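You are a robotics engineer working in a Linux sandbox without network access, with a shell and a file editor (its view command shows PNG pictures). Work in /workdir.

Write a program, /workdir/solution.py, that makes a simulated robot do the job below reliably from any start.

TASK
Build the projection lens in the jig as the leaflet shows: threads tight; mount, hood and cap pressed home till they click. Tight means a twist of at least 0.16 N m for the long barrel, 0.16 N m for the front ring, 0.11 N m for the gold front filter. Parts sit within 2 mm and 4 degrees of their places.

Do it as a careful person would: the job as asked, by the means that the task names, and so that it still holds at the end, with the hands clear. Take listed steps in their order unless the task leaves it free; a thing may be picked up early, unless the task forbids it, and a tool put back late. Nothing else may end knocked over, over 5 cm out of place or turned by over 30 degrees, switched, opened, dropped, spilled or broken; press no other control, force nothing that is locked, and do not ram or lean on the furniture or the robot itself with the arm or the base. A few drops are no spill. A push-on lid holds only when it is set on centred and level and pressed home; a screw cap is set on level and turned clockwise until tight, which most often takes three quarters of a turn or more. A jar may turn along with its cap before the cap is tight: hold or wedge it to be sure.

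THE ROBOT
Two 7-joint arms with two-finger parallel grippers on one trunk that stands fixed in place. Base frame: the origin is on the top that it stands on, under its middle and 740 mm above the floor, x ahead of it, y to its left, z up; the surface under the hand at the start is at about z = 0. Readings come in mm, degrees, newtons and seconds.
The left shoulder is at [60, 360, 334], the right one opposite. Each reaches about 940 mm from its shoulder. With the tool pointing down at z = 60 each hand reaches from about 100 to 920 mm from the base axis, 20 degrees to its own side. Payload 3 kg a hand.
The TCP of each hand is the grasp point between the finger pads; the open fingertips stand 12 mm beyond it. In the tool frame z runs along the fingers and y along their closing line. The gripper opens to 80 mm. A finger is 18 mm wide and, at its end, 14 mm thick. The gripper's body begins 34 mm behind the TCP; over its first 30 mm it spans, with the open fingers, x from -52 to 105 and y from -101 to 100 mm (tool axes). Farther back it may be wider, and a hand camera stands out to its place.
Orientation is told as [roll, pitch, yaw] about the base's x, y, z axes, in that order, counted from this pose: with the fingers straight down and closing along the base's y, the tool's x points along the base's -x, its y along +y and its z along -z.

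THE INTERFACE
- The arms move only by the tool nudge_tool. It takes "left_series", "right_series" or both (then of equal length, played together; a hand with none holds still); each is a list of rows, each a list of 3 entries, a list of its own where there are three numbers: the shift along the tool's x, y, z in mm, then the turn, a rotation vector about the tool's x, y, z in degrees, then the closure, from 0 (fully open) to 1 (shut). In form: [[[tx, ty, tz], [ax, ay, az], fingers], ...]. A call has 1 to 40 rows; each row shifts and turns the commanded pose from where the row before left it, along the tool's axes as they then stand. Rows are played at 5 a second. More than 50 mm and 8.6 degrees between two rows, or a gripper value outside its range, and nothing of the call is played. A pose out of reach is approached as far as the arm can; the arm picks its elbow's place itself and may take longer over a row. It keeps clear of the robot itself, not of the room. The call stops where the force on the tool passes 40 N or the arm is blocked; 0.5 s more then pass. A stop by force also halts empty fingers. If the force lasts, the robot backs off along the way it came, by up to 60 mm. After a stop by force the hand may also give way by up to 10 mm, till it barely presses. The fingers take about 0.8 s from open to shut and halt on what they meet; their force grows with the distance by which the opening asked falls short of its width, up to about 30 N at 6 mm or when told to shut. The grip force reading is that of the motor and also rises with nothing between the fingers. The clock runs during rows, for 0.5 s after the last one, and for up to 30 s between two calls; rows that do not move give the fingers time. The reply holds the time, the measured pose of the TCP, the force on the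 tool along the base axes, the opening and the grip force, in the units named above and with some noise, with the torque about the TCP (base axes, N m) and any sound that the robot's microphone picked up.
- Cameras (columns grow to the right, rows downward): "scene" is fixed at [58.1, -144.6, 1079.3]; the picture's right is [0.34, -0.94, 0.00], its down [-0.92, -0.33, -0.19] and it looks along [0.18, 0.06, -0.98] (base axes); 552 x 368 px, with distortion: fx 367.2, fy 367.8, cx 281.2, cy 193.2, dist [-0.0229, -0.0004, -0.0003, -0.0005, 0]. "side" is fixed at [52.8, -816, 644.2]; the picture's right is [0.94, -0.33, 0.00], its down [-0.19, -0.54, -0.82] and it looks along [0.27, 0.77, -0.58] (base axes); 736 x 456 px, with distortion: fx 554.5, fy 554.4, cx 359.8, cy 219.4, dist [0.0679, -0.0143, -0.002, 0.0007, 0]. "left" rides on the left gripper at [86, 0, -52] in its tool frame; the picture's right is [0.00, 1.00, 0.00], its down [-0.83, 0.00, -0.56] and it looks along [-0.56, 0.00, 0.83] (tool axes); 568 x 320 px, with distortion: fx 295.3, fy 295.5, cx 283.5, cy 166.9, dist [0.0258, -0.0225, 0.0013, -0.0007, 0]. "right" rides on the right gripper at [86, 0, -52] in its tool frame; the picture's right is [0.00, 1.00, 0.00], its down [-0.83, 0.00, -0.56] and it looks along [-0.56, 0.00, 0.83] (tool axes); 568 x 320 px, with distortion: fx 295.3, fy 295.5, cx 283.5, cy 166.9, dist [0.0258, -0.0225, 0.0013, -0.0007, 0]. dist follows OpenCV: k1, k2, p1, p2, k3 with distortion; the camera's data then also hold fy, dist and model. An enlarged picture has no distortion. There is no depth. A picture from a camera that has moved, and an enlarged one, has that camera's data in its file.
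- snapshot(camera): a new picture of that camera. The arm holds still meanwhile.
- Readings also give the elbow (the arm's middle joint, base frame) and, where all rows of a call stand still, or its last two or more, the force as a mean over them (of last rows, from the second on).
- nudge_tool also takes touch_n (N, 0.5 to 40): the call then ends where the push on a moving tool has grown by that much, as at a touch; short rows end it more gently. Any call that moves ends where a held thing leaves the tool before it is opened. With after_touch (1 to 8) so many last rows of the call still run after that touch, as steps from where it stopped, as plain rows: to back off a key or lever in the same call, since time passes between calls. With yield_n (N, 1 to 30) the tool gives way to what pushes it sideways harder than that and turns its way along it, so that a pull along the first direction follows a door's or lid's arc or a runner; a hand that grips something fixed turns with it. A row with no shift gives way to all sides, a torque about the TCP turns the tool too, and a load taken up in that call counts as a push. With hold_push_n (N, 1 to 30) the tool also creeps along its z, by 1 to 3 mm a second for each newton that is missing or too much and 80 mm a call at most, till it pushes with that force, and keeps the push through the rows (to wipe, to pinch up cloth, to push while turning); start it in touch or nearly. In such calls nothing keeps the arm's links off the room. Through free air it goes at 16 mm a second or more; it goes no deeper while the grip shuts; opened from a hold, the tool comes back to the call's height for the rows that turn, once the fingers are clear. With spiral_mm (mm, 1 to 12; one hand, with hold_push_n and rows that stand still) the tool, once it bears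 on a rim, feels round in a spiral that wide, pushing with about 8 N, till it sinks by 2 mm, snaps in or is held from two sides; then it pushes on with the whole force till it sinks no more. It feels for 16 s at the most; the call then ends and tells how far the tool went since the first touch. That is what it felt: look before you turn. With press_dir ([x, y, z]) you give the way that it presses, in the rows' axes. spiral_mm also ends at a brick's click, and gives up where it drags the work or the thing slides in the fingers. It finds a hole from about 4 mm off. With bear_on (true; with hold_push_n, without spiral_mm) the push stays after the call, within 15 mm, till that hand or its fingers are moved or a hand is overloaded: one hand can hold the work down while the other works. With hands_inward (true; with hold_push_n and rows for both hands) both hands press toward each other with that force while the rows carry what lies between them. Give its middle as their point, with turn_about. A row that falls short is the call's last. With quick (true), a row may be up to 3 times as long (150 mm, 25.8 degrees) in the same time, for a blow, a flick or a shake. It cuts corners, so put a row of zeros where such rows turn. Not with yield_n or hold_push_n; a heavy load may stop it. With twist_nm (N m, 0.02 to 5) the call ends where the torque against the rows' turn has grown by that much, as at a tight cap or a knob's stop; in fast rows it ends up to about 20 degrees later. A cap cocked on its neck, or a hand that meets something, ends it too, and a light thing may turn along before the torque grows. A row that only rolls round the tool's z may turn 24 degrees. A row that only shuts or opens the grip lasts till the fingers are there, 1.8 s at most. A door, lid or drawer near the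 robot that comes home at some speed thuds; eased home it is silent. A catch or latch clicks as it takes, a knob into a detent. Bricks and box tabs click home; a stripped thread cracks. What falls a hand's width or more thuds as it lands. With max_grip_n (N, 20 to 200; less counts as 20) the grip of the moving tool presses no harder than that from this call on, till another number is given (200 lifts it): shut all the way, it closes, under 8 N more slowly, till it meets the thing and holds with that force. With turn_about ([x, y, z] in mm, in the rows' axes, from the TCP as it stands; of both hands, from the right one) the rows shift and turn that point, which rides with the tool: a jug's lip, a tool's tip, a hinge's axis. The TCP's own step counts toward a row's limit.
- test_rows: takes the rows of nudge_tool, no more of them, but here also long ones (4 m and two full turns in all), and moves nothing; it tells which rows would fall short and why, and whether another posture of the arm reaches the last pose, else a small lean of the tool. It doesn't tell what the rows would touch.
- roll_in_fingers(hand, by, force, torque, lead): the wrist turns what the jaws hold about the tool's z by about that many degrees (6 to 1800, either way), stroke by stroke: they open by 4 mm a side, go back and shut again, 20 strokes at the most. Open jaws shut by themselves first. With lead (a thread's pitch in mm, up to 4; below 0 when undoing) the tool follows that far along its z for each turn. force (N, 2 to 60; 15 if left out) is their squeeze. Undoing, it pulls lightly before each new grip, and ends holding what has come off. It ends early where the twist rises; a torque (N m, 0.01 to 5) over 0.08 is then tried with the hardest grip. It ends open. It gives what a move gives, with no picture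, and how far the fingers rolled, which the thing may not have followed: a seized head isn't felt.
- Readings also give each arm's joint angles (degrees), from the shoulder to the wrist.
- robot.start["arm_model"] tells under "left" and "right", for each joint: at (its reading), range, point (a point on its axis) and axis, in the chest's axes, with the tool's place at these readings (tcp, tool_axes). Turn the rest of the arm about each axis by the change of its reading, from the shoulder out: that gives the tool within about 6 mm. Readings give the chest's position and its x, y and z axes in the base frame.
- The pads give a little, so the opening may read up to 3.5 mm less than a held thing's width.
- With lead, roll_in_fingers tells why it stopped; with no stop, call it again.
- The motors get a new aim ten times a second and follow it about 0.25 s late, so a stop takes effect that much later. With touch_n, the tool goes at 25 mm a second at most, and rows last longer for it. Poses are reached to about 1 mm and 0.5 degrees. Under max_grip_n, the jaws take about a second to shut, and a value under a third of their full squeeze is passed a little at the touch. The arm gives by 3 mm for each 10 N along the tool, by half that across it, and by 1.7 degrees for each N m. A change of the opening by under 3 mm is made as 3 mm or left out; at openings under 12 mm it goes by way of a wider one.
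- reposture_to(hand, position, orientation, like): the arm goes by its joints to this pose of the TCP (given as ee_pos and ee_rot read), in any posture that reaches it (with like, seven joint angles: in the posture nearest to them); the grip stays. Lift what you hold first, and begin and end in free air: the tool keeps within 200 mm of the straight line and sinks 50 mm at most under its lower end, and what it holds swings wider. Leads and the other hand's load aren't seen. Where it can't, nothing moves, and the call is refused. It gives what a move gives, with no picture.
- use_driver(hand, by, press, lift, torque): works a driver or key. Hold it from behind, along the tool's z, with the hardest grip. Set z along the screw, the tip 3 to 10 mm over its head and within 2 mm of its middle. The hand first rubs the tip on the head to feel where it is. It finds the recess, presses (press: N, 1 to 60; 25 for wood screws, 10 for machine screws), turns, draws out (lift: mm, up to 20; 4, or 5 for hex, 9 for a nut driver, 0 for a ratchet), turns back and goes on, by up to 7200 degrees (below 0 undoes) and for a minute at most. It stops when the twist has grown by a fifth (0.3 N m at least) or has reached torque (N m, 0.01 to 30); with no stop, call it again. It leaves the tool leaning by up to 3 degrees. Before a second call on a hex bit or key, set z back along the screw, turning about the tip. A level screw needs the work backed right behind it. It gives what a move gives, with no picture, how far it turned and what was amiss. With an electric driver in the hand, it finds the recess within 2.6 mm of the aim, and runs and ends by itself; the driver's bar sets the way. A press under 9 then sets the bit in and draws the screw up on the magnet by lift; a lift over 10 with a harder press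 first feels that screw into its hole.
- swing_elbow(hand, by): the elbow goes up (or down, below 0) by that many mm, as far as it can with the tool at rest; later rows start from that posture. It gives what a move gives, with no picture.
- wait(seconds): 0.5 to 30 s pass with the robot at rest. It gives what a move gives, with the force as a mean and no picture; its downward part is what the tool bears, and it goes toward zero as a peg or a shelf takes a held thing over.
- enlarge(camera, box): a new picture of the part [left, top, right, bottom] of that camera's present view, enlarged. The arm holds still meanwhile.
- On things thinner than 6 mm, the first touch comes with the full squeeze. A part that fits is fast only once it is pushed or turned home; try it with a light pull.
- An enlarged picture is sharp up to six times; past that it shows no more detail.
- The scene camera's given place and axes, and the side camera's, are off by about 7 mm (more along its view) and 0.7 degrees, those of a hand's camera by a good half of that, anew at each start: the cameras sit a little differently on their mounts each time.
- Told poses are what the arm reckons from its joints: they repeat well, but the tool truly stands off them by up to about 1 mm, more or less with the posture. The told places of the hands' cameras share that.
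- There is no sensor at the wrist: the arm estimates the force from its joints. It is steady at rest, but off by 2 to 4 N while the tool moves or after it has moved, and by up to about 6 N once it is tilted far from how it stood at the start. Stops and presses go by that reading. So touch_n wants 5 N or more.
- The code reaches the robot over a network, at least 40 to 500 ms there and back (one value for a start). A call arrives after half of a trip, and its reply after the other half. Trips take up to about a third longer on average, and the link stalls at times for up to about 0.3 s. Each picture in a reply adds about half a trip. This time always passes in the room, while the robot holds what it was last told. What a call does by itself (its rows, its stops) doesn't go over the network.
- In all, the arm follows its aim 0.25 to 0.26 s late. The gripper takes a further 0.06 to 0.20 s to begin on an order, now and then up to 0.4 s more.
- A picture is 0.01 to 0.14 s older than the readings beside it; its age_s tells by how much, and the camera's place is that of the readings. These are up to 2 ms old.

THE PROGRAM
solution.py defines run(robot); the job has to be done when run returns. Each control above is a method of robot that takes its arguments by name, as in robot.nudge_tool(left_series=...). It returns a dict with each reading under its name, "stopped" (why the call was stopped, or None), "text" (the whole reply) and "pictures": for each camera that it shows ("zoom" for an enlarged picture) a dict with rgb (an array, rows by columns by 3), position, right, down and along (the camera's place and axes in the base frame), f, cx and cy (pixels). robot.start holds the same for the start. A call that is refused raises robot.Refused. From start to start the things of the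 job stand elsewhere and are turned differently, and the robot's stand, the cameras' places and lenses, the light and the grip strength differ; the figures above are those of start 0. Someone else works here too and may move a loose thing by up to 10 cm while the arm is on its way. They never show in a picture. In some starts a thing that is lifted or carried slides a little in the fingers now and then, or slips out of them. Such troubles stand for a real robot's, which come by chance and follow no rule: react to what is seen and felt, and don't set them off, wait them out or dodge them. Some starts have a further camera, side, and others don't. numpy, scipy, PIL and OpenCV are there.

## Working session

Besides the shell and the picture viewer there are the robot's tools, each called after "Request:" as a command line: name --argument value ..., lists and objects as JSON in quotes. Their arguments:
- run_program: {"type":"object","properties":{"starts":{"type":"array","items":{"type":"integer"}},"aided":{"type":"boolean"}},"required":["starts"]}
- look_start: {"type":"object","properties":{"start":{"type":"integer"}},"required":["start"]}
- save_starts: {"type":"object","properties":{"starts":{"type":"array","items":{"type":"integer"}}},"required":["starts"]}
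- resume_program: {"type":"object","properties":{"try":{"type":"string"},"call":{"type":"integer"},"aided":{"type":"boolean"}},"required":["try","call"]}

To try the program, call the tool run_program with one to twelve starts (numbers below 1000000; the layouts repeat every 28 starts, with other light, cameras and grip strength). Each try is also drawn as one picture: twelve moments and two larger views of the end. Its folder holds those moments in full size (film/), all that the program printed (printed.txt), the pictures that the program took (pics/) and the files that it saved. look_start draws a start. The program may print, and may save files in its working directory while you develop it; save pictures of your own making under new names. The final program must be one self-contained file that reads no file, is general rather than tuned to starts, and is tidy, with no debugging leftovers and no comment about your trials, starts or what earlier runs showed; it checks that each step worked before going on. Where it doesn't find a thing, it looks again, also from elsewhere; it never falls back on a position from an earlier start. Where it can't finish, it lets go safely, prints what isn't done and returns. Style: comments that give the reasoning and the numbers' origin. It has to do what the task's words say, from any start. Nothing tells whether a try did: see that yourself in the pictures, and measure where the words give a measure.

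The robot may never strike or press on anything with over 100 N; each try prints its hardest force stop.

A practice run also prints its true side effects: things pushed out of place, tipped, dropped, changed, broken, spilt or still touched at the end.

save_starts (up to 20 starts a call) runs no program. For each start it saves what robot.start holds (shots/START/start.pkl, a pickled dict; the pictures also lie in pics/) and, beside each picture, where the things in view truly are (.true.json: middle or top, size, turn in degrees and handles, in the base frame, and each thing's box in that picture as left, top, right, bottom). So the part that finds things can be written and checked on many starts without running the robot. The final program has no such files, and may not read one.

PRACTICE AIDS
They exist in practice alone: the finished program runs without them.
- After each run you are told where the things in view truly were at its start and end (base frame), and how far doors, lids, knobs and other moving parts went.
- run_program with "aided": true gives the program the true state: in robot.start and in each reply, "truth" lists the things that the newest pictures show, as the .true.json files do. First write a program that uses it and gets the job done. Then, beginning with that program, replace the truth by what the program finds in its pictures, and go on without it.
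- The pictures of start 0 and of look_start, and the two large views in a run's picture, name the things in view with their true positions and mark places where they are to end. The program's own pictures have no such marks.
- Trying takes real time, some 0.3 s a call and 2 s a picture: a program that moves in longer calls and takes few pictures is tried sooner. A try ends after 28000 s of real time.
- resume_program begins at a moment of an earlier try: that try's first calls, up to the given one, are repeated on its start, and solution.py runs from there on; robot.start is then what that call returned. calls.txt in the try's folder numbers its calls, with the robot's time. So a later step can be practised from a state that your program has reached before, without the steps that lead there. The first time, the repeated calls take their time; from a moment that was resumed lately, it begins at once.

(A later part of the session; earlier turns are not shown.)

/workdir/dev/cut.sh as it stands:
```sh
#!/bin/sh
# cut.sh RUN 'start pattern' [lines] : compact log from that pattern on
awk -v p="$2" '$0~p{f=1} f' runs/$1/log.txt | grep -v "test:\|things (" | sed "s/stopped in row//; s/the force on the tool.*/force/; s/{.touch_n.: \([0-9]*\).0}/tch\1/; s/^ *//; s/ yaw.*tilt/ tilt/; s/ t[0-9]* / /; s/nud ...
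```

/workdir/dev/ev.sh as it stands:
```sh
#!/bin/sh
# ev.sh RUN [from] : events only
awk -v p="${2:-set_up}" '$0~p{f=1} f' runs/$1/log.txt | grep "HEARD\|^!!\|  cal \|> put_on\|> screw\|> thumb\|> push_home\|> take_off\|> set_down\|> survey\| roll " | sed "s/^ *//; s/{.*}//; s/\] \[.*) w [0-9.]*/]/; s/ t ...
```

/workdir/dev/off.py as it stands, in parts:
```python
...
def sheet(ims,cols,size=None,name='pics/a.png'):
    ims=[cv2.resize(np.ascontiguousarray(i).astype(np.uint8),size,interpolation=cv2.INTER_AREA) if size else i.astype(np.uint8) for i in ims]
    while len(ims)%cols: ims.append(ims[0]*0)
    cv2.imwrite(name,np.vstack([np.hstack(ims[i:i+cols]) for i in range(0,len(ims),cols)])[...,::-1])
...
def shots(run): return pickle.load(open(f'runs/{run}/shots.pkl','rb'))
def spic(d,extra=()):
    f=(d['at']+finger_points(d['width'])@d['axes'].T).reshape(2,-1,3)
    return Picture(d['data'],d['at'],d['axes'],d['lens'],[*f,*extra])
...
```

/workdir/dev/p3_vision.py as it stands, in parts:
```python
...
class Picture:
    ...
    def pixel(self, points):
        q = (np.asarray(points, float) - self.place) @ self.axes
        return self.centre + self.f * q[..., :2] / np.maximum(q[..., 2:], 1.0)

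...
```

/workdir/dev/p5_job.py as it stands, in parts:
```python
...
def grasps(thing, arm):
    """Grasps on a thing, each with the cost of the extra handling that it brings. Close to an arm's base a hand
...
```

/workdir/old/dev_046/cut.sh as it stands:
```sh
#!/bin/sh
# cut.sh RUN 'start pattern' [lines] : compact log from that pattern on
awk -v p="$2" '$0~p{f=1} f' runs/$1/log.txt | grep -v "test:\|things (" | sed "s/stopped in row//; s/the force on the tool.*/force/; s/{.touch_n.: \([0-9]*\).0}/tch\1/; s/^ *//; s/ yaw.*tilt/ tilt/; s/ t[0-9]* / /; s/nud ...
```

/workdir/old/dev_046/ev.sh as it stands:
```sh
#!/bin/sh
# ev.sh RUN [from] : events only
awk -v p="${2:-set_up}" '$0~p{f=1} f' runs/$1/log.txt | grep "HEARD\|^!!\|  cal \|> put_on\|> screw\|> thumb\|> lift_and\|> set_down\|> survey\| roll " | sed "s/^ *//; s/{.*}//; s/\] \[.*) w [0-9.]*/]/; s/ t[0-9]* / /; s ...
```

Request:
run_program --starts '[179,180,193,173,184,186,194,195,169,170,171,172]' --aided true

```text
start 179: the program ran to its end; ended at 1135 s after 580 calls; force stops 0; side effects: none; picture: runs/054_start179/film.png
truly, at the start (base frame, mm): gold lens cell middle [470.0, 61.0, 8.0], turned 167.0 degrees; spacer ring middle [354.0, 143.0, 7.0], turned 98.0 degrees; red lens cell middle [268.0, 183.0, 8.0], turned -22.0 degrees; aperture stop middle [274.0, 113.0, 7.0], turned -69.0 degrees; green lens cell middle [78.0, 180.0, 8.0], turned -150.0 degrees; spacer ring middle [177.0, 3.0, 7.0], turned -84.0 degrees; blue lens cell middle [305.0, 379.0, 8.0], turned -49.0 degrees; aperture ring middle [350.0, -164.0, 8.0], turned 54.0 degrees; orange trim ring middle [452.0, -43.0, 6.0], turned 23.0 degrees; ribbed focus ring middle [153.0, -209.0, 22.0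], turned -27.0 degrees; square lens mount middle [357.0, 292.0, 10.0], turned -78.0 degrees; long barrel middle [456.0, -373.0, 25.0], turned -95.0 degrees; front ring middle [214.0, -93.0, 10.0], turned -39.0 degrees; gold front filter middle [298.0, -286.0, 7.0], turned -143.0 degrees; lens hood middle [445.0, -225.0, 14.0], turned 79.0 degrees; white lens cap middle [367.0, -427.0, 8.0], turned 90.0 degrees
truly, at the end (base frame, mm): gold lens cell middle [340.0, -20.0, 34.0], turned 41.0 degrees; spacer ring middle [340.0, -20.0, 45.0], turned 39.0 degrees; red lens cell middle [340.0, -20.0, 56.0], turned -66.0 degrees; aperture stop middle [340.0, -20.0, 66.0], turned -118.0 degrees; green lens cell middle [340.0, -20.0, 77.0], turned 130.0 degrees; spacer ring middle [340.0, -20.0, 88.0], turned -140.0 degrees; blue lens cell middle [340.0, -20.0, 99.0], turned -111.0 degrees; aperture ring middle [340.0, -20.0, 35.0], turned 23.0 degrees; orange trim ring middle [340.0, -20.0, 49.0], turned 94.0 degrees; ribbed focus ring middle [340.0, -20.0, 76.0], turned -38.0 degrees; square lens mount middle [340.0, -20.0, 20.0], turned -179.0 degrees; long barrel middle [340.0, -20.0, 65.0], turned 135.0 degrees; front ring middle [340.0, -20.0, 109.0], turned -115.0 degrees; gold front filter middle [340.0, -20.0, 123.0], turned -171.0 degrees; lens hood middle [340.0, -20.0, 134.0], turned 87.0 degrees; white lens cap middle [340.0, -20.0, 149.0], turned 119.0 degrees
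The lens is built.
calls 580 time 1135.1 MB 334

start 180: the program ran to its end; ended at 1073 s after 600 calls; force stops 0; side effects: none; picture: runs/054_start180/film.png
truly, at the start (base frame, mm): gold lens cell middle [339.0, 283.0, 8.0], turned -87.0 degrees; spacer ring middle [493.0, -56.0, 7.0], turned -14.0 degrees; red lens cell middle [448.0, 175.0, 8.0], turned 56.0 degrees; aperture stop middle [82.0, 73.0, 7.0], turned -180.0 degrees; green lens cell middle [376.0, 158.0, 8.0], turned 163.0 degrees; spacer ring middle [389.0, 36.0, 7.0], turned -78.0 degrees; blue lens cell middle [298.0, -7.0, 8.0], turned 177.0 degrees; aperture ring middle [484.0, -274.0, 8.0], turned -106.0 degrees; orange trim ring middle [254.0, -106.0, 6.0], turned -159.0 degrees; ribbed focus ring middle [575.0, -390.0, 22.0], turned 99.0 degrees; square lens mount middle [473.0, 51.0, 10.0], turned 102.0 degrees; long barrel middle [514.0, -563.0, 25.0], turned -12.0 degrees; front ring middle [313.0, -361.0, 10.0], turned 40.0 degrees; gold front filter middle [211.0, -195.0, 7.0], turned -4.0 degrees; lens hood middle [478.0, -151.0, 14.0], turned -49.0 degrees; white lens cap middle [364.0, -270.0, 8.0], turned 91.0 degrees
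truly, at the end (base frame, mm): spacer ring middle [390.0, -120.0, 45.0], turned -140.0 degrees; red lens cell middle [390.0, -120.0, 56.0], turned -10.0 degrees; green lens cell middle [390.0, -120.0, 77.0], turned 100.0 degrees; spacer ring middle [390.0, -120.0, 88.0], turned -140.0 degrees; blue lens cell middle [390.0, -120.0, 99.0], turned 127.0 degrees; aperture ring middle [390.0, -120.0, 35.0], turned -76.0 degrees; orange trim ring middle [390.0, -120.0, 49.0], turned 96.0 degrees; ribbed focus ring middle [390.0, -120.0, 76.0], turned 106.0 degrees; square lens mount middle [390.0, -120.0, 20.0], turned 91.0 degrees; long barrel middle [390.0, -120.0, 65.0], turned -177.0 degrees; front ring middle [390.0, -120.0, 109.0], turned 8.0 degrees; gold front filter middle [390.0, -120.0, 123.0], turned -32.0 degrees; lens hood middle [390.0, -120.0, 134.0], turned -52.0 degrees; white lens cap middle [390.0, -120.0, 149.0], turned 73.0 degrees
The lens is built.
calls 600 time 1072.5 MB 334

start 193: the program ran to its end; ended at 1592 s after 1431 calls; force stops 0; side effects: none; picture: runs/054_start193/film.png
truly, at the start (base frame, mm): gold lens cell middle [511.0, 192.0, 8.0], turned -63.0 degrees; spacer ring middle [349.0, 92.0, 7.0], turned 8.0 degrees; red lens cell middle [468.0, 368.0, 8.0], turned -77.0 degrees; aperture stop middle [277.0, -137.0, 7.0], turned -17.0 degrees; green lens cell middle [309.0, 312.0, 8.0], turned 87.0 degrees; spacer ring middle [515.0, -18.0, 7.0], turned 58.0 degrees; blue lens cell middle [430.0, 153.0, 8.0], turned -141.0 degrees; aperture ring middle [230.0, -400.0, 8.0], turned -53.0 degrees; orange trim ring middle [145.0, -59.0, 6.0], turned 117.0 degrees; ribbed focus ring middle [501.0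, -399.0, 22.0], turned 157.0 degrees; square lens mount middle [330.0, 201.0, 10.0], turned 80.0 degrees; long barrel middle [448.0, -156.0, 25.0], turned -6.0 degrees; front ring middle [523.0, -244.0, 10.0], turned -146.0 degrees; gold front filter middle [208.0, -309.0, 7.0], turned -89.0 degrees; lens hood middle [350.0, -429.0, 14.0], turned 12.0 degrees; white lens cap middle [348.0, -262.0, 8.0], turned -75.0 degrees
truly, at the end (base frame, mm): gold lens cell middle [390.0, -20.0, 34.0], turned -169.0 degrees; spacer ring middle [390.0, -20.0, 45.0], turned -35.0 degrees; red lens cell middle [390.0, -20.0, 56.0], turned -151.0 degrees; aperture stop middle [390.0, -20.0, 67.0], turned -54.0 degrees; green lens cell middle [390.0, -20.0, 77.0], turned 22.0 degrees; spacer ring middle [390.0, -20.0, 88.0], turned 131.0 degrees; blue lens cell middle [390.0, -20.0, 99.0], turned -178.0 degrees; aperture ring middle [390.0, -20.0, 35.0], turned 80.0 degrees; orange trim ring middle [390.0, -20.0, 49.0], turned 92.0 degrees; ribbed focus ring middle [390.0, -20.0, 76.0], turned 179.0 degrees; square lens mount middle [390.0, -20.0, 20.0], turned 1.0 degrees; long barrel middle [390.0, -20.0, 65.0], turned 164.0 degrees; front ring middle [390.0, -20.0, 109.0], turned -168.0 degrees; gold front filter middle [390.0, -20.0, 123.0], turned 14.0 degrees; lens hood middle [390.0, -20.0, 134.0], turned 33.0 degrees; white lens cap middle [390.0, -20.0, 149.0], turned -95.0 degrees
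the hand did not get down to the orange trim ring; looking again
the hand did not get down to the orange trim ring; looking again
the hand did not get down to the orange trim ring; looking again
the white cap is no longer in the hand; looking again
The lens is built.
calls 1431 time 1591.9 MB 334

start 173: the program ran to its end; ended at 1268 s after 868 calls; force stops 0; side effects: none; picture: runs/054_start173/film.png
truly, at the start (base frame, mm): gold lens cell middle [229.0, -87.0, 8.0], turned -90.0 degrees; spacer ring middle [562.0, 160.0, 7.0], turned 148.0 degrees; red lens cell middle [430.0, 59.0, 8.0], turned 163.0 degrees; aperture stop middle [375.0, -4.0, 7.0], turned 90.0 degrees; green lens cell middle [523.0, 35.0, 8.0], turned 75.0 degrees; spacer ring middle [349.0, 310.0, 7.0], turned -61.0 degrees; blue lens cell middle [191.0, -150.0, 8.0], turned -160.0 degrees; aperture ring middle [520.0, -321.0, 8.0], turned 0.0 degrees; orange trim ring middle [269.0, -203.0, 6.0], turned -150.0 degrees; ribbed focus ring middle [503.0, -149.0, 22.0], turned -88.0 degrees; square lens mount middle [314.0, 176.0, 10.0], turned -9.0 degrees; long barrel middle [550.0, -536.0, 25.0], turned -131.0 degrees; front ring middle [451.0, -503.0, 10.0], turned -92.0 degrees; gold front filter middle [285.0, -371.0, 7.0], turned -166.0 degrees; lens hood middle [432.0, -339.0, 14.0], turned 39.0 degrees; white lens cap middle [328.0, -467.0, 8.0], turned -133.0 degrees
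truly, at the end (base frame, mm): gold lens cell middle [390.0, -120.0, 34.0], turned -129.0 degrees; spacer ring middle [390.0, -120.0, 45.0], turned 77.0 degrees; red lens cell middle [390.0, -120.0, 56.0], turned 117.0 degrees; aperture stop middle [390.0, -120.0, 67.0], turned 46.0 degrees; green lens cell middle [390.0, -120.0, 77.0], turned -71.0 degrees; spacer ring middle [390.0, -120.0, 88.0], turned -154.0 degrees; blue lens cell middle [390.0, -120.0, 99.0], turned -179.0 degrees; aperture ring middle [390.0, -120.0, 35.0], turned 2.0 degrees; orange trim ring middle [390.0, -120.0, 49.0], turned 166.0 degrees; ribbed focus ring middle [390.0, -121.0, 76.0], turned -125.0 degrees; square lens mount middle [390.0, -120.0, 20.0], turned -90.0 degrees; long barrel middle [390.0, -120.0, 65.0], turned -81.0 degrees; front ring middle [390.0, -120.0, 109.0], turned -90.0 degrees; gold front filter middle [390.0, -120.0, 123.0], turned 163.0 degrees; lens hood middle [390.0, -120.0, 134.0], turned 36.0 degrees; white lens cap middle [390.0, -120.0, 149.0], turned -128.0 degrees
the square mount catches 2.6 mm above its place; looking again
the gold cell is not where it was seen; looking again
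The lens is built.
calls 868 time 1267.8 MB 332

start 184: the program ran to its end; ended at 1129 s after 860 calls; force stops 0; side effects: none; picture: runs/054_start184/film.png
truly, at the start (base frame, mm): gold lens cell middle [514.0, 334.0, 8.0], turned -87.0 degrees; spacer ring middle [118.0, 224.0, 7.0], turned -131.0 degrees; red lens cell middle [442.0, 415.0, 8.0], turned -37.0 degrees; aperture stop middle [393.0, -45.0, 7.0], turned -129.0 degrees; green lens cell middle [254.0, 504.0, 8.0], turned -53.0 degrees; spacer ring middle [275.0, -58.0, 7.0], turned 120.0 degrees; blue lens cell middle [441.0, 232.0, 8.0], turned -142.0 degrees; aperture ring middle [499.0, 83.0, 8.0], turned -25.0 degrees; orange trim ring middle [363.0, -133.0, 6.0], turned 111.0 degrees; ribbed focus ring middle [151.0, 36.0, 22.0], turned -144.0 degrees; square lens mount middle [320.0, 265.0, 10.0], turned -3.0 degrees; long barrel middle [480.0, -335.0, 25.0], turned 69.0 degrees; front ring middle [514.0, -216.0, 10.0], turned 142.0 degrees; gold front filter middle [348.0, -334.0, 7.0], turned 82.0 degrees; lens hood middle [499.0, -29.0, 14.0], turned -161.0 degrees; white lens cap middle [269.0, -207.0, 8.0], turned 135.0 degrees
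truly, at the end (base frame, mm): gold lens cell middle [390.0, 80.0, 34.0], turned -162.0 degrees; red lens cell middle [390.0, 80.0, 56.0], turned -118.0 degrees; aperture stop middle [390.0, 80.0, 66.0], turned -152.0 degrees; green lens cell middle [390.0, 80.0, 77.0], turned 4.0 degrees; spacer ring middle [390.0, 80.0, 45.0], turned 116.0 degrees; blue lens cell middle [390.0, 80.0, 99.0], turned 161.0 degrees; aperture ring middle [390.0, 80.0, 35.0], turned -32.0 degrees; orange trim ring middle [390.0, 80.0, 49.0], turned 82.0 degrees; ribbed focus ring middle [390.0, 80.0, 76.0], turned 152.0 degrees; square lens mount middle [390.0, 80.0, 20.0], turned -89.0 degrees; long barrel middle [390.0, 80.0, 65.0], turned 175.0 degrees; front ring middle [390.0, 80.0, 109.0], turned 128.0 degrees; gold front filter middle [390.0, 80.0, 123.0], turned 87.0 degrees; lens hood middle [390.0, 80.0, 134.0], turned -110.0 degrees; white lens cap middle [390.0, 80.0, 149.0], turned 117.0 degrees
The lens is built.
calls 860 time 1129.4 MB 334

start 186: the program ran to its end; ended at 1181 s after 1176 calls; force stops 0; side effects: none; picture: runs/054_start186/film.png
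truly, at the start (base frame, mm): gold lens cell middle [197.0, -50.0, 8.0], turned 175.0 degrees; spacer ring middle [268.0, -50.0, 7.0], turned 6.0 degrees; red lens cell middle [264.0, 111.0, 8.0], turned -10.0 degrees; aperture stop middle [209.0, 293.0, 7.0], turned -66.0 degrees; green lens cell middle [347.0, 99.0, 8.0], turned 89.0 degrees; spacer ring middle [155.0, 113.0, 7.0], turned -178.0 degrees; blue lens cell middle [427.0, -20.0, 8.0], turned -27.0 degrees; aperture ring middle [340.0, -260.0, 8.0], turned 98.0 degrees; orange trim ring middle [140.0, -251.0, 6.0], turned -171.0 degrees; ribbed focus ring middle [635.0, -502.0, 22.0], turned -118.0 degrees; square lens mount middle [504.0, -30.0, 10.0], turned -107.0 degrees; long barrel middle [410.0, -443.0, 25.0], turned 75.0 degrees; front ring middle [268.0, -165.0, 10.0], turned 102.0 degrees; gold front filter middle [485.0, -233.0, 7.0], turned 15.0 degrees; lens hood middle [502.0, -124.0, 14.0], turned 138.0 degrees; white lens cap middle [294.0, -434.0, 8.0], turned -180.0 degrees
truly, at the end (base frame, mm): gold lens cell middle [390.0, -120.0, 34.0], turned 108.0 degrees; spacer ring middle [390.0, -120.0, 45.0], turned -54.0 degrees; red lens cell middle [390.0, -120.0, 56.0], turned -85.0 degrees; aperture stop middle [390.0, -120.0, 67.0], turned -164.0 degrees; green lens cell middle [390.0, -120.0, 77.0], turned 32.0 degrees; spacer ring middle [390.0, -120.0, 88.0], turned 159.0 degrees; blue lens cell middle [390.0, -120.0, 99.0], turned -78.0 degrees; aperture ring middle [390.0, -120.0, 35.0], turned 101.0 degrees; orange trim ring middle [390.0, -120.0, 49.0], turned 66.0 degrees; ribbed focus ring middle [390.0, -120.0, 76.0], turned -95.0 degrees; square lens mount middle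 [390.0, -120.0, 20.0], turned -89.0 degrees; long barrel middle [390.0, -120.0, 65.0], turned -108.0 degrees; front ring middle [390.0, -120.0, 109.0], turned 72.0 degrees; gold front filter middle [390.0, -120.0, 123.0], turned 66.0 degrees; lens hood middle [390.0, -120.0, 134.0], turned 23.0 degrees; white lens cap middle [390.0, -120.0, 149.0], turned 41.0 degrees
The lens is built.
calls 1176 time 1180.8 MB 332

start 194: the program ran to its end; ended at 1638 s after 947 calls; force stops 0; side effects: none; picture: runs/054_start194/film.png
truly, at the start (base frame, mm): gold lens cell middle [100.0, -7.0, 8.0], turned -11.0 degrees; spacer ring middle [217.0, 245.0, 7.0], turned -36.0 degrees; red lens cell middle [310.0, 254.0, 8.0], turned -121.0 degrees; aperture stop middle [450.0, -6.0, 7.0], turned 102.0 degrees; green lens cell middle [443.0, 69.0, 8.0], turned -25.0 degrees; spacer ring middle [337.0, 111.0, 7.0], turned -104.0 degrees; blue lens cell middle [239.0, 125.0, 8.0], turned -131.0 degrees; aperture ring middle [211.0, 32.0, 8.0], turned 78.0 degrees; orange trim ring middle [233.0, -231.0, 6.0], turned 132.0 degrees; ribbed focus ring middle [521.0, -236.0, 22.0], turned -39.0 degrees; square lens mount middle [124.0, 128.0, 10.0], turned -35.0 degrees; long barrel middle [474.0, -419.0, 25.0], turned -5.0 degrees; front ring middle [138.0, -88.0, 10.0], turned -126.0 degrees; gold front filter middle [288.0, -148.0, 7.0], turned 96.0 degrees; lens hood middle [405.0, -210.0, 14.0], turned -25.0 degrees; white lens cap middle [312.0, -380.0, 8.0], turned -173.0 degrees
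truly, at the end (base frame, mm): gold lens cell middle [340.0, -20.0, 34.0], turned -7.0 degrees; spacer ring middle [340.0, -20.0, 88.0], turned -96.0 degrees; red lens cell middle [340.0, -20.0, 56.0], turned 49.0 degrees; aperture stop middle [340.0, -20.0, 67.0], turned 169.0 degrees; green lens cell middle [340.0, -20.0, 77.0], turned 46.0 degrees; spacer ring middle [340.0, -20.0, 45.0], turned -150.0 degrees; blue lens cell middle [340.0, -20.0, 99.0], turned -162.0 degrees; aperture ring middle [340.0, -20.0, 35.0], turned 2.0 degrees; orange trim ring middle [340.0, -20.0, 49.0], turned -109.0 degrees; ribbed focus ring middle [340.0, -20.0, 76.0], turned -34.0 degrees; square lens mount middle [340.0, -20.0, 20.0], turned -89.0 degrees; long barrel middle [340.0, -20.0, 65.0], turned -160.0 degrees; front ring middle [340.0, -20.0, 109.0], turned -156.0 degrees; gold front filter middle [340.0, -20.0, 123.0], turned 53.0 degrees; lens hood middle [340.0, -20.0, 134.0], turned -47.0 degrees; white lens cap middle [340.0, -20.0, 149.0], turned 166.0 degrees
the red cell is not where it was seen; looking again
The lens is built.
calls 947 time 1637.7 MB 334

start 195: the program ran to its end; ended at 846 s after 1114 calls; force stops 0; side effects: none; picture: runs/054_start195/film.png
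truly, at the start (base frame, mm): gold lens cell middle [518.0, 2.0, 8.0], turned 148.0 degrees; spacer ring middle [334.0, 205.0, 7.0], turned -98.0 degrees; red lens cell middle [503.0, 224.0, 8.0], turned -52.0 degrees; aperture stop middle [265.0, 73.0, 7.0], turned -126.0 degrees; green lens cell middle [403.0, 356.0, 8.0], turned 143.0 degrees; spacer ring middle [500.0, 354.0, 7.0], turned 47.0 degrees; blue lens cell middle [227.0, 203.0, 8.0], turned -119.0 degrees; aperture ring middle [360.0, -54.0, 8.0], turned 51.0 degrees; orange trim ring middle [398.0, -252.0, 6.0], turned -35.0 degrees; ribbed focus ring middle [515.0, -120.0, 22.0], turned 18.0 degrees; square lens mount middle [552.0, 455.0, 10.0], turned 112.0 degrees; long barrel middle [494.0, -265.0, 25.0], turned -81.0 degrees; front ring middle [287.0, -244.0, 10.0], turned 22.0 degrees; gold front filter middle [343.0, -159.0, 7.0], turned -68.0 degrees; lens hood middle [507.0, 138.0, 14.0], turned -167.0 degrees; white lens cap middle [270.0, -72.0, 8.0], turned -81.0 degrees
truly, at the end (base frame, mm): gold lens cell middle [518.0, 2.0, 8.0], turned 148.0 degrees; spacer ring middle [334.0, 205.0, 7.0], turned -98.0 degrees; red lens cell middle [503.0, 224.0, 8.0], turned -52.0 degrees; aperture stop middle [265.0, 73.0, 7.0], turned -126.0 degrees; green lens cell middle [403.0, 356.0, 8.0], turned 143.0 degrees; spacer ring middle [500.0, 354.0, 7.0], turned 47.0 degrees; blue lens cell middle [227.0, 203.0, 8.0], turned -119.0 degrees; aperture ring middle [360.0, -54.0, 8.0], turned 51.0 degrees; orange trim ring middle [398.0, -252.0, 6.0], turned -35.0 degrees; ribbed focus ring middle [515.0, -120.0, 22.0], turned 18.0 degrees; square lens mount middle [407.0, 96.0, 25.0],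 turned 13.0 degrees; long barrel middle [494.0, -265.0, 25.0], turned -81.0 degrees; front ring middle [287.0, -244.0, 10.0], turned 22.0 degrees; gold front filter middle [343.0, -159.0, 7.0], turned -68.0 degrees; lens hood middle [507.0, 138.0, 14.0], turned -167.0 degrees; white lens cap middle [270.0, -72.0, 8.0], turned -81.0 degrees
the square mount is no longer in the hand; looking again
the square mount is not to be seen; looking again
the square mount is not to be seen; looking again
the square mount is not to be seen; looking again
the square mount is not to be seen; looking again
the square mount is not to be seen; looking again
the square mount is not to be seen; looking again
the square mount is not to be seen; looking again
Stopped: the square mount could not be put on.
Not done: square mount, gold cell, spacer ring, red cell, aperture stop, green cell, spacer ring, blue cell, long barrel, aperture ring, orange trim ring, focus ring, front ring, gold front filter, lens hood, white cap.
calls 1114 time 846.3 MB 334

start 169: the program ran to its end; ended at 1322 s after 914 calls; force stops 0; side effects: none; picture: runs/054_start169/film.png
truly, at the start (base frame, mm): gold lens cell middle [499.0, -115.0, 8.0], turned 147.0 degrees; spacer ring middle [106.0, 223.0, 7.0], turned -19.0 degrees; red lens cell middle [331.0, 89.0, 8.0], turned -134.0 degrees; aperture stop middle [491.0, 0.0, 7.0], turned -178.0 degrees; green lens cell middle [342.0, 402.0, 8.0], turned -21.0 degrees; spacer ring middle [456.0, 147.0, 7.0], turned 116.0 degrees; blue lens cell middle [245.0, -42.0, 8.0], turned 14.0 degrees; aperture ring middle [183.0, -180.0, 8.0], turned -24.0 degrees; orange trim ring middle [404.0, -303.0, 6.0], turned 71.0 degrees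; ribbed focus ring middle [373.0, -144.0, 22.0], turned -136.0 degrees; square lens mount middle [570.0, 256.0, 10.0], turned 143.0 degrees; long barrel middle [503.0, -316.0, 25.0], turned -79.0 degrees; front ring middle [277.0, -271.0, 10.0], turned -57.0 degrees; gold front filter middle [176.0, -31.0, 7.0], turned 6.0 degrees; lens hood middle [501.0, -205.0, 14.0], turned 34.0 degrees; white lens cap middle [332.0, -419.0, 8.0], turned 83.0 degrees
truly, at the end (base frame, mm): gold lens cell middle [390.0, -20.0, 34.0], turned 48.0 degrees; spacer ring middle [390.0, -20.0, 88.0], turned 104.0 degrees; red lens cell middle [390.0, -20.0, 56.0], turned -153.0 degrees; aperture stop middle [390.0, -20.0, 67.0], turned -153.0 degrees; green lens cell middle [390.0, -20.0, 77.0], turned -113.0 degrees; spacer ring middle [390.0, -20.0, 45.0], turned 60.0 degrees; blue lens cell middle [390.0, -20.0, 99.0], turned -70.0 degrees; aperture ring middle [390.0, -20.0, 35.0], turned -49.0 degrees; orange trim ring middle [390.0, -20.0, 49.0], turned 33.0 degrees; ribbed focus ring middle [390.0, -20.0, 76.0], turned -156.0 degrees; square lens mount middle [390.0, -20.0, 20.0], turned 91.0 degrees; long barrel middle [390.0, -20.0, 65.0], turned -180.0 degrees; front ring middle [390.0, -20.0, 109.0], turned -83.0 degrees; gold front filter middle [390.0, -20.0, 123.0], turned -18.0 degrees; lens hood middle [390.0, -20.0, 134.0], turned 58.0 degrees; white lens cap middle [390.0, -20.0, 149.0], turned 52.0 degrees
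the orange trim ring is not where it was seen; looking again
the white cap catches 3.3 mm above its place; looking again
The lens is built.
calls 914 time 1321.5 MB 334

start 170: the program ran to its end; ended at 1124 s after 1062 calls; force stops 0; side effects: none; picture: runs/054_start170/film.png
truly, at the start (base frame, mm): gold lens cell middle [334.0, 260.0, 8.0], turned 49.0 degrees; spacer ring middle [300.0, 43.0, 7.0], turned -113.0 degrees; red lens cell middle [272.0, -70.0, 8.0], turned 149.0 degrees; aperture stop middle [251.0, 298.0, 7.0], turned 6.0 degrees; green lens cell middle [320.0, 173.0, 8.0], turned 71.0 degrees; spacer ring middle [467.0, 265.0, 7.0], turned -29.0 degrees; blue lens cell middle [490.0, 97.0, 8.0], turned 140.0 degrees; aperture ring middle [440.0, -295.0, 8.0], turned 68.0 degrees; orange trim ring middle [516.0, -76.0, 6.0], turned -52.0 degrees; ribbed focus ring middle [433.0, -179.0, 22.0], turned 81.0 degrees; square lens mount middle [242.0, 124.0, 10.0], turned -159.0 degrees; long barrel middle [224.0, -256.0, 25.0], turned -50.0 degrees; front ring middle [277.0, -150.0, 10.0], turned 73.0 degrees; gold front filter middle [188.0, -72.0, 7.0], turned 124.0 degrees; lens hood middle [421.0, -456.0, 14.0], turned -10.0 degrees; white lens cap middle [564.0, -344.0, 8.0], turned -102.0 degrees
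truly, at the end (base frame, mm): gold lens cell middle [390.0, -20.0, 34.0], turned -6.0 degrees; spacer ring middle [354.0, 53.0, 14.0], turned 158.0 degrees; red lens cell middle [390.0, -20.0, 56.0], turned 135.0 degrees; aperture stop middle [391.0, -19.0, 67.0], turned -76.0 degrees; green lens cell middle [391.0, -19.0, 78.0], turned 12.0 degrees; spacer ring middle [390.0, -20.0, 45.0], turned 157.0 degrees; blue lens cell middle [490.0, 97.0, 8.0], turned 140.0 degrees; aperture ring middle [440.0, -295.0, 8.0], turned 68.0 degrees; orange trim ring middle [516.0, -76.0, 6.0], turned -52.0 degrees; ribbed focus ring middle [433.0, -179.0, 22.0], turned 81.0 degrees; square lens mount middle [390.0, -20.0, 20.0], turned -180.0 degrees; long barrel middle [224.0, -256.0, 25.0], turned -50.0 degrees; front ring middle [277.0, -150.0, 10.0], turned 73.0 degrees; gold front filter middle [188.0, -72.0, 7.0], turned 124.0 degrees; lens hood middle [421.0, -456.0, 14.0], turned -10.0 degrees; white lens cap middle [564.0, -344.0, 8.0], turned -102.0 degrees
the spacer ring is no longer in the hand; looking again
the spacer ring is not to be seen; looking again
the spacer ring is not to be seen; looking again
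the spacer ring is not to be seen; looking again
the spacer ring is not to be seen; looking again
the spacer ring is not to be seen; looking again
the spacer ring is not to be seen; looking again
the spacer ring is not to be seen; looking again
the left arm was stopped: out of reach; looking again
Stopped: the spacer ring could not be put on.
Not done: spacer ring, blue cell, long barrel, aperture ring, orange trim ring, focus ring, front ring, gold front filter, lens hood, white cap.
calls 1062 time 1124.1 MB 790

start 171: the program ran to its end; ended at 1493 s after 1234 calls; force stops 1, the hardest at 40 N; side effects: none; picture: runs/054_start171/film.png
truly, at the start (base frame, mm): gold lens cell middle [291.0, 167.0, 8.0], turned 32.0 degrees; spacer ring middle [400.0, 173.0, 7.0], turned 25.0 degrees; red lens cell middle [254.0, 7.0, 8.0], turned 144.0 degrees; aperture stop middle [257.0, 266.0, 7.0], turned 164.0 degrees; green lens cell middle [383.0, 329.0, 8.0], turned -102.0 degrees; spacer ring middle [439.0, 261.0, 7.0], turned 88.0 degrees; blue lens cell middle [504.0, 30.0, 8.0], turned 18.0 degrees; aperture ring middle [167.0, -90.0, 8.0], turned 89.0 degrees; orange trim ring middle [282.0, -128.0, 6.0], turned -177.0 degrees; ribbed focus ring middle [513.0, -77.0, 22.0], turned 171.0 degrees; square lens mount middle [180.0, 159.0, 10.0], turned 131.0 degrees; long barrel middle [552.0, -369.0, 25.0], turned -132.0 degrees; front ring middle [396.0, -149.0, 10.0], turned -87.0 degrees; gold front filter middle [414.0, -260.0, 7.0], turned -73.0 degrees; lens hood middle [164.0, -257.0, 14.0], turned -29.0 degrees; white lens cap middle [320.0, -379.0, 8.0], turned -55.0 degrees
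truly, at the end (base frame, mm): gold lens cell middle [391.0, -20.0, 34.0], turned -71.0 degrees; spacer ring middle [390.0, -20.0, 45.0], turned -23.0 degrees; red lens cell middle [390.0, -20.0, 56.0], turned 174.0 degrees; aperture stop middle [390.0, -20.0, 67.0], turned 100.0 degrees; green lens cell middle [390.0, -20.0, 77.0], turned 166.0 degrees; spacer ring middle [390.0, -20.0, 88.0], turned 15.0 degrees; blue lens cell middle [390.0, -20.0, 99.0], turned -87.0 degrees; aperture ring middle [390.0, -20.0, 35.0], turned 10.0 degrees; orange trim ring middle [390.0, -20.0, 49.0], turned 134.0 degrees; ribbed focus ring middle [390.0, -20.0, 76.0], turned -156.0 degrees; square lens mount middle [390.0, -20.0, 20.0], turned 91.0 degrees; long barrel middle [390.0, -20.0, 65.0], turned 176.0 degrees; front ring middle [390.0, -20.0, 109.0], turned -119.0 degrees; gold front filter middle [390.0, -20.0, 123.0], turned -90.0 degrees; lens hood middle [390.0, -20.0, 134.0], turned -165.0 degrees; white lens cap middle [390.0, -20.0, 149.0], turned -51.0 degrees
the square mount is no longer in the hand; looking again
the gold cell is no longer in the hand; looking again
the gold cell catches 3.0 mm above its place; looking again
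The lens is built.
calls 1234 time 1492.7 MB 365

start 172: the program ran to its end; ended at 1114 s after 899 calls; force stops 0; side effects: none; picture: runs/054_start172/film.png
truly, at the start (base frame, mm): gold lens cell middle [292.0, 384.0, 8.0], turned -88.0 degrees; spacer ring middle [361.0, 271.0, 7.0], turned 135.0 degrees; red lens cell middle [329.0, -128.0, 8.0], turned 174.0 degrees; aperture stop middle [255.0, 59.0, 7.0], turned 134.0 degrees; green lens cell middle [350.0, 177.0, 8.0], turned 80.0 degrees; spacer ring middle [465.0, 77.0, 7.0], turned -150.0 degrees; blue lens cell middle [104.0, 160.0, 8.0], turned -92.0 degrees; aperture ring middle [222.0, 203.0, 8.0], turned -171.0 degrees; orange trim ring middle [389.0, -219.0, 6.0], turned 148.0 degrees; ribbed focus ring middle [507.0, -30.0, 22.0], turned -56.0 degrees; square lens mount middle [210.0, -66.0, 10.0], turned 91.0 degrees; long barrel middle [623.0, -316.0, 25.0], turned -176.0 degrees; front ring middle [288.0, -213.0, 10.0], turned -137.0 degrees; gold front filter middle [395.0, -325.0, 7.0], turned 138.0 degrees; lens hood middle [489.0, -149.0, 14.0], turned -174.0 degrees; white lens cap middle [173.0, -201.0, 8.0], turned 36.0 degrees
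truly, at the end (base frame, mm): gold lens cell middle [390.0, -20.0, 34.0], turned 105.0 degrees; spacer ring middle [390.0, -20.0, 88.0], turned 71.0 degrees; red lens cell middle [390.0, -20.0, 56.0], turned 157.0 degrees; aperture stop middle [390.0, -20.0, 66.0], turned 89.0 degrees; green lens cell middle [390.0, -20.0, 77.0], turned 45.0 degrees; spacer ring middle [390.0, -20.0, 45.0], turned 178.0 degrees; aperture ring middle [390.0, -20.0, 35.0], turned 109.0 degrees; orange trim ring middle [390.0, -20.0, 49.0], turned 112.0 degrees; ribbed focus ring middle [390.0, -20.0, 76.0], turned -35.0 degrees; square lens mount middle [390.0, -20.0, 20.0], turned 1.0 degrees; long barrel middle [390.0, -20.0, 65.0], turned -175.0 degrees; front ring middle [390.0, -20.0, 109.0], turned -165.0 degrees; gold front filter middle [390.0, -20.0, 123.0], turned 137.0 degrees; lens hood middle [390.0, -20.0, 134.0], turned -151.0 degrees; white lens cap middle [390.0, -20.0, 149.0], turned 22.0 degrees
the gold cell is no longer in the hand; looking again
the front ring is no longer in the hand; looking again
The lens is built.
calls 899 time 1113.5 MB 334
```

```bash
cd /workdir; cat > dev/t35.py <<'E'
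import sys; sys.path.insert(0,'/workdir/dev')
from off import *
from PIL import Image
S=shots('054_start170'); sv=[s for s in S if s['tag']=='survey']
t=[t for t in sv[-1]['truth'] if 'spacer' in t['name']]; print(t)
ov=[s for s in sv if s['around'] is None][:8]
cu=[s for s in sv if s['around'] is not None and np.linalg.norm(s['around'][:2]-[354,53])<40]; print(len(cu))
ims=[]
for s in ov:
    p=spic(s); c=p.pixel([380,10,10]).astype(int)
    if 60<c[0]<508 and 50<c[1]<270: ims.append(cv2.resize(p.rgb[max(0,c[1]-70):c[1]+70,max(0,c[0]-125):c[0]+125],(500,280),interpolation=cv2.INTER_CUBIC).clip(0,255))
ims=ims[:3]
fs=sorted(glob.glob('runs/054_start195/film/*')); print(fs[-3:])
ims+= [np.array(Image.open(f).convert('RGB')) for f in fs[-1:]]
sheet(ims,2,(500,280))
E
python3 dev/t35.py; for r in 170 195; do grep -B3 -m1 "no longer in the hand" runs/054_start$r/log.txt | cut -c1-200; done; grep -h "!! short" runs/054*/log.txt | cut -c1-700 | head -2; grep -h -A0 "forced pop" runs/054*/log.txt | wc -l; for r in runs/054*; do dev/ev.sh ${r#runs/} | grep "^focus" | cut -c1-200; done
```

```text
[{'name': 'spacer ring', 'centre': [354.0, 53.0, 14.0], 'size': [40.0, 40.0, 14.0], 'yaw': 158.0, 'tilt': 157, 'foot_top_z': [-3.0, 31.0]}, {'name': 'spacer ring', 'centre': [390.0, -20.0, 45.0], 'size': [40.0, 40.0, 14.0], 'yaw': 157.0, 'tilt': 0, 'foot_top_z': [38.0, 52.0]}]
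0
['runs/054_start195/film/09_669s.png', 'runs/054_start195/film/10_744s.png', 'runs/054_start195/film/11_846s.png']
     truth spacer ring (300.00, 43.00, 37.00) (30.00, 45.00) yaw -113.00 tilt 0 rel [0.5, 0.5, 10.8]
> lower spacer ring
     #203 t240 l nudg 7  [389.0, -19.4, 76.5] [-0.1, 0.3, -54.2] F [0.1, 0.5, 0.4] T (0.08, -0.09, -0.07) w 0.00   stopped in row 7 (left hand): the held thing left the tool;  
!! lower the spacer ring is no longer in the hand
     truth square lens mount (551.00, 455.00, 40.00) (30.00, 50.00) yaw 112.00 tilt 0 rel [1.8, 0.2, 8.8]
> lower square mount
     #161 t161 l nudg 31  [389.2, 79.4, 52.7] [0.2, 0.2, -140.2] F [0.2, 1.6, 0.0] T (-0.11, -0.02, 0.07) w 0.00   stopped in row 31 (left hand): the held thing left the tool; 
!! lower the square mount is no longer in the hand
!! short time_s: 763.7 left_ee_pos: [498.9, 479.7, 350.3] left_ee_rot: [-0.1, 0.0, 0.1] left_ft_force: [0.1, 1.7, 0.6] left_torque: [-0.39, 0.03, 0.0] left_grip_width: 69.5 left_grasp_force: 0.1 left_joint angles: [-55.4, -21.2, 36.9, 133.7, 14.0, 64.2, -26.5] left_elbow: [71.1, 289.0, 653.1] right_ee_pos: [145.3, -58.7, 37.1] right_ee_rot: [0.0, 0.0, 120.1] right_ft_force: [-0.9, 0.8, 2.6] right_torque: [-0.03, -0.18, 0.03] right_grip_width: 69.8 right_grasp_force: 0.0 right_joint angles: [-69.9, -14.2, 158.9, 163.7, 58.7, 5.9, -89.1] right_elbow: [35.9, -207.1, 622.1] right joints allow a turn about the tool's z of: [0.0, -120.0] chest position: [-0.0, -0.1, 333.8] chest axes: [[1.0, 0.0, 
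!! short time_s: 813.0 left_ee_pos: [499.2, 480.1, 349.0] left_ee_rot: [0.1, 0.2, -0.1] left_ft_force: [-0.2, 0.7, 0.8] left_torque: [-0.22, 0.01, 0.15] left_grip_width: 69.5 left_grasp_force: 0.1 left_joint angles: [-69.0, -25.8, 48.7, 133.2, 20.8, 66.1, -32.2] left_elbow: [86.2, 255.0, 642.0] right_ee_pos: [144.8, -57.8, 39.8] right_ee_rot: [0.2, 0.0, 119.8] right_ft_force: [-1.2, 0.1, 0.8] right_torque: [-0.09, -0.23, -0.01] right_grip_width: 69.8 right_grasp_force: 0.0 right_joint angles: [-67.5, -13.5, 156.3, 164.0, 56.7, 6.7, -87.0] right_elbow: [34.1, -211.0, 623.9] right joints allow a turn about the tool's z of: [0.0, -130.0] chest position: [-0.0, -0.1, 333.8] chest axes: [[1.0, 0.
7
focus ring|!! forced pop|#672 r [390.9 -20.2 114.1] pop|#674 r [389.8 -20.3 113.6] snap
focus ring|#671 r [391.0 -19.4 92.1] pop|LP|TH|LP|TH|LP|TH|LP|#853 r [390.2 -19.8 112.5] snap
focus ring
focus ring|!! forced pop|#716 r [391.4 -121.7 113.3] pop|LP|#730 r [390.8 -121.0 113.8] snap
focus ring
focus ring
focus ring
focus ring
focus ring|!! forced pop|#835 r [391.2 -19.6 112.9] pop|#837 r [389.5 -19.4 112.7] snap
focus ring|!! forced pop|#679 r [341.7 -20.0 113.9] pop|LP|#696 r [340.3 -20.3 113.2] snap
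```

View /workdir/pics/a.png

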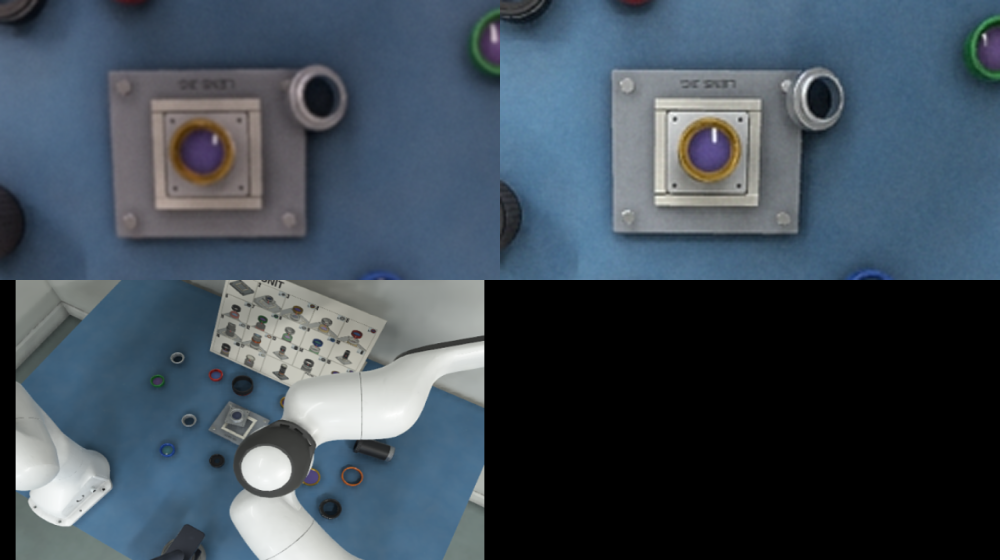

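```bash
cd /workdir
mkdir -p old/dev_054; cp dev/p?_*.py dev/tail.py old/dev_054/; grep -c . runs/054_start180/log.txt; for r in runs/054*; do grep -l "LP" /dev/null; dev/ev.sh ${r#runs/} | grep -c "TH"; done | tr '\n' ' '; r=$(grep -l "#671 .*pop" runs/054*/log.txt); echo $r; dev/cut.sh $(basename $(dirname $r)) '#671 ' 62 120 | sed 's/ T (.*) w/ w/'
```

```text
701
0 0 1 0 0 1 0 1 0 0 1 0 runs/054_start171/log.txt
#671 r 25 tch5 [391.0 -19.4 92.1] [-0.1 0.1 51.3] F [-0.4 -0.9 -0.6] w 55.90 HEARD pop 25: force
#672 r 2 [391.0 -19.4 92.0] [-0.1 0.1 50.8] F [-0.2 -0.9 -1.0] w 71.80 
> inspect R focus ring 54
#673 r 3 [390.5 -20.4 152.1] [-0.1 0.1 50.8] F [-0.2 0.3 0.0] w 71.80 
truth blue lens cell (390.00 -21.00 99.00) (91.00 108.00) tilt 0 rel [0.7 0.1 53.1]
< inspect True
> fasten focus ring
> push_home R long barrel True
#675 r 4 [390.3 -19.9 113.7] [-0.1 0.1 50.8] F [-0.3 0.2 0.5] w 71.80 
#676 r 2 [390.4 -19.8 113.9] [0.2 -0.3 50.9] F [0.1 0.6 -0.1] w 46.20 
#677 r 1 [390.1 -20.1 114.2] [0.2 -0.3 50.9] F [0.3 0.8 -5.0] w 46.20 
#678 r 1 [390.1 -20.0 115.2] [0.2 -0.3 50.9] F [0.4 1.2 -4.3] w 46.20 
#679 r 1 [389.9 -20.0 116.0] [0.2 -0.3 50.9] F [0.7 1.8 -4.5] w 46.20 
#680 r 1 [389.9 -20.1 117.1] [0.2 -0.3 50.9] F [0.3 1.4 -4.7] w 46.20 
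#681 r 1 [390.0 -19.5 114.9] [0.1 -0.3 50.9] F [0.3 1.2 -0.8] w 46.20 
#682 r 1 [390.2 -19.3 114.8] [0.2 -0.3 50.9] F [-0.2 1.2 2.6] w 46.20 
#683 r 1 [390.3 -19.6 114.8] [0.2 -0.4 50.9] F [-0.2 2.0 4.8] w 46.20 
#684 r 1 [390.6 -19.7 114.9] [0.3 -0.4 50.9] F [-0.5 1.8 7.3] w 46.20 
#685 r 1 [390.2 -20.0 114.8] [0.2 -0.6 50.9] F [0.5 2.4 9.3] w 46.20 
#686 r 1 [390.3 -20.1 114.7] [0.2 -0.7 50.9] F [0.2 1.9 14.4] w 46.20 
#687 r 1 [390.5 -20.0 114.4] [0.2 -0.7 50.9] F [0.1 1.6 15.9] w 46.20 
#688 r 1 [390.5 -20.0 113.4] [0.3 -0.7 51.0] F [-0.9 1.8 17.3] w 46.20 
#689 r 2 [390.0 -19.9 113.8] [0.1 -0.3 51.1] F [0.7 1.3 0.0] w 46.10 
#690 r 1 [390.0 -20.0 113.9] [0.1 -0.3 51.1] F [0.8 1.3 -3.1] w 46.10 
#691 r 1 [390.0 -19.8 114.0] [0.1 -0.3 51.1] F [0.5 1.1 -6.2] w 46.10 
#692 r 1 [389.8 -20.0 114.9] [0.1 -0.3 51.1] F [0.3 1.2 -7.8] w 46.10 
#693 r 1 [389.8 -20.1 116.7] [0.2 -0.3 50.8] F [0.4 1.2 -5.7] w 46.10 
#694 r 1 [390.3 -19.8 115.6] [0.2 -0.3 51.0] F [0.6 -0.6 1.3] w 46.10 
#695 r 1 [390.3 -19.9 115.5] [0.3 -0.3 51.0] F [-0.2 -1.4 4.8] w 46.10 
#696 r 1 [390.0 -20.0 113.7] [0.2 -0.4 51.2] F [0.7 2.7 3.4] w 46.10 
#697 r 2 [390.1 -19.8 113.7] [0.1 -0.3 51.2] F [1.2 2.8 0.1] w 46.10 
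#698 r 1 [390.0 -19.9 113.8] [0.1 -0.3 51.2] F [1.2 2.5 -3.2] w 46.10 
#699 r 1 [389.9 -20.0 113.9] [0.1 -0.3 51.2] F [1.1 2.3 -6.5] w 46.10 
#700 r 1 [389.7 -20.2 114.6] [0.1 -0.3 51.2] F [0.8 2.6 -8.9] w 46.10 
#701 r 1 [389.8 -20.3 117.0] [0.2 -0.3 50.8] F [0.2 2.7 -5.3] w 46.10 
#702 r 1 [390.1 -19.7 115.5] [0.1 -0.4 50.9] F [0.6 1.7 2.0] w 46.10 
#703 r 1 [390.2 -19.8 115.4] [0.2 -0.4 51.0] F [-0.5 0.0 5.2] w 46.10 
#704 r 1 [389.9 -20.5 115.3] [0.3 -0.6 51.1] F [1.8 0.5 6.6] w 46.10 
#705 r 1 [389.8 -20.8 115.1] [0.4 -0.6 51.2] F [1.4 0.0 9.2] w 46.10 
#706 r 1 [389.9 -20.8 115.0] [0.3 -0.5 51.2] F [0.1 -2.6 13.2] w 46.10 
#707 r 1 [389.8 -19.4 113.4] [0.0 -0.5 51.2] F [0.3 0.3 13.0] w 46.10 
#708 r 2 [389.7 -19.9 113.6] [0.2 -0.4 51.2] F [0.5 4.1 0.2] w 46.10 
#709 r 2 [389.4 -20.2 113.2] [0.0 0.0 50.9] F [0.6 1.7 0.0] w 62.20 
< push_home False
> thumb R long barrel
#710 r 2 [389.6 -20.4 133.5] [0.0 0.0 51.0] F [0.4 1.0 -0.9] w 62.20 
#711 r 2 [389.6 -20.4 133.4] [0.0 0.0 50.9] F [0.4 1.0 -0.9] w 30.10 
#712 r 3 [390.7 -19.7 128.0] [0.0 0.0 51.0] F [0.5 0.6 -0.2] w 30.10 
#713 r 1 [390.6 -19.8 128.0] [0.0 0.0 51.0] F [0.5 0.5 -0.2] w 30.10 
#714 r 1 [390.8 -19.9 126.9] [0.0 0.0 51.0] F [0.4 0.6 -0.4] w 30.10 
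#715 r 1 [391.0 -19.8 126.1] [0.0 0.0 51.0] F [0.2 0.6 2.7] w 30.10 
#716 r 1 [390.6 -20.1 126.1] [0.0 -0.2 51.0] F [1.1 1.1 4.6] w 30.10 
#717 r 1 [390.5 -20.0 126.0] [-0.1 -0.2 51.0] F [1.1 0.9 7.1] w 30.10 
#718 r 1 [390.6 -19.9 126.0] [-0.1 -0.2 51.0] F [0.8 0.5 9.7] w 30.10 
#719 r 1 [390.8 -20.0 125.9] [0.0 -0.3 51.0] F [0.0 0.5 14.5] w 30.10 
#720 r 1 [390.8 -19.7 125.5] [0.1 -0.3 51.0] F [-0.1 0.5 15.7] w 30.10 
#721 r 1 [390.3 -20.0 125.1] [0.0 -0.2 51.0] F [0.6 -0.1 1.0] w 30.10 1: force
#722 r 2 [390.3 -20.1 125.1] [0.0 -0.2 51.0] F [1.1 0.2 -0.5] w 30.10 
#723 r 2 [390.1 -20.5 133.0] [0.0 -0.2 51.0] F [0.8 0.6 -1.4] w 30.10 
#724 r 2 [390.2 -20.5 133.0] [0.0 -0.2 51.0] F [0.8 0.7 -1.4] w 62.20 
> push_home R long barrel True
#725 r 3 [390.6 -19.9 113.8] [0.0 -0.2 51.0] F [-0.3 0.7 -0.1] w 62.20 
```

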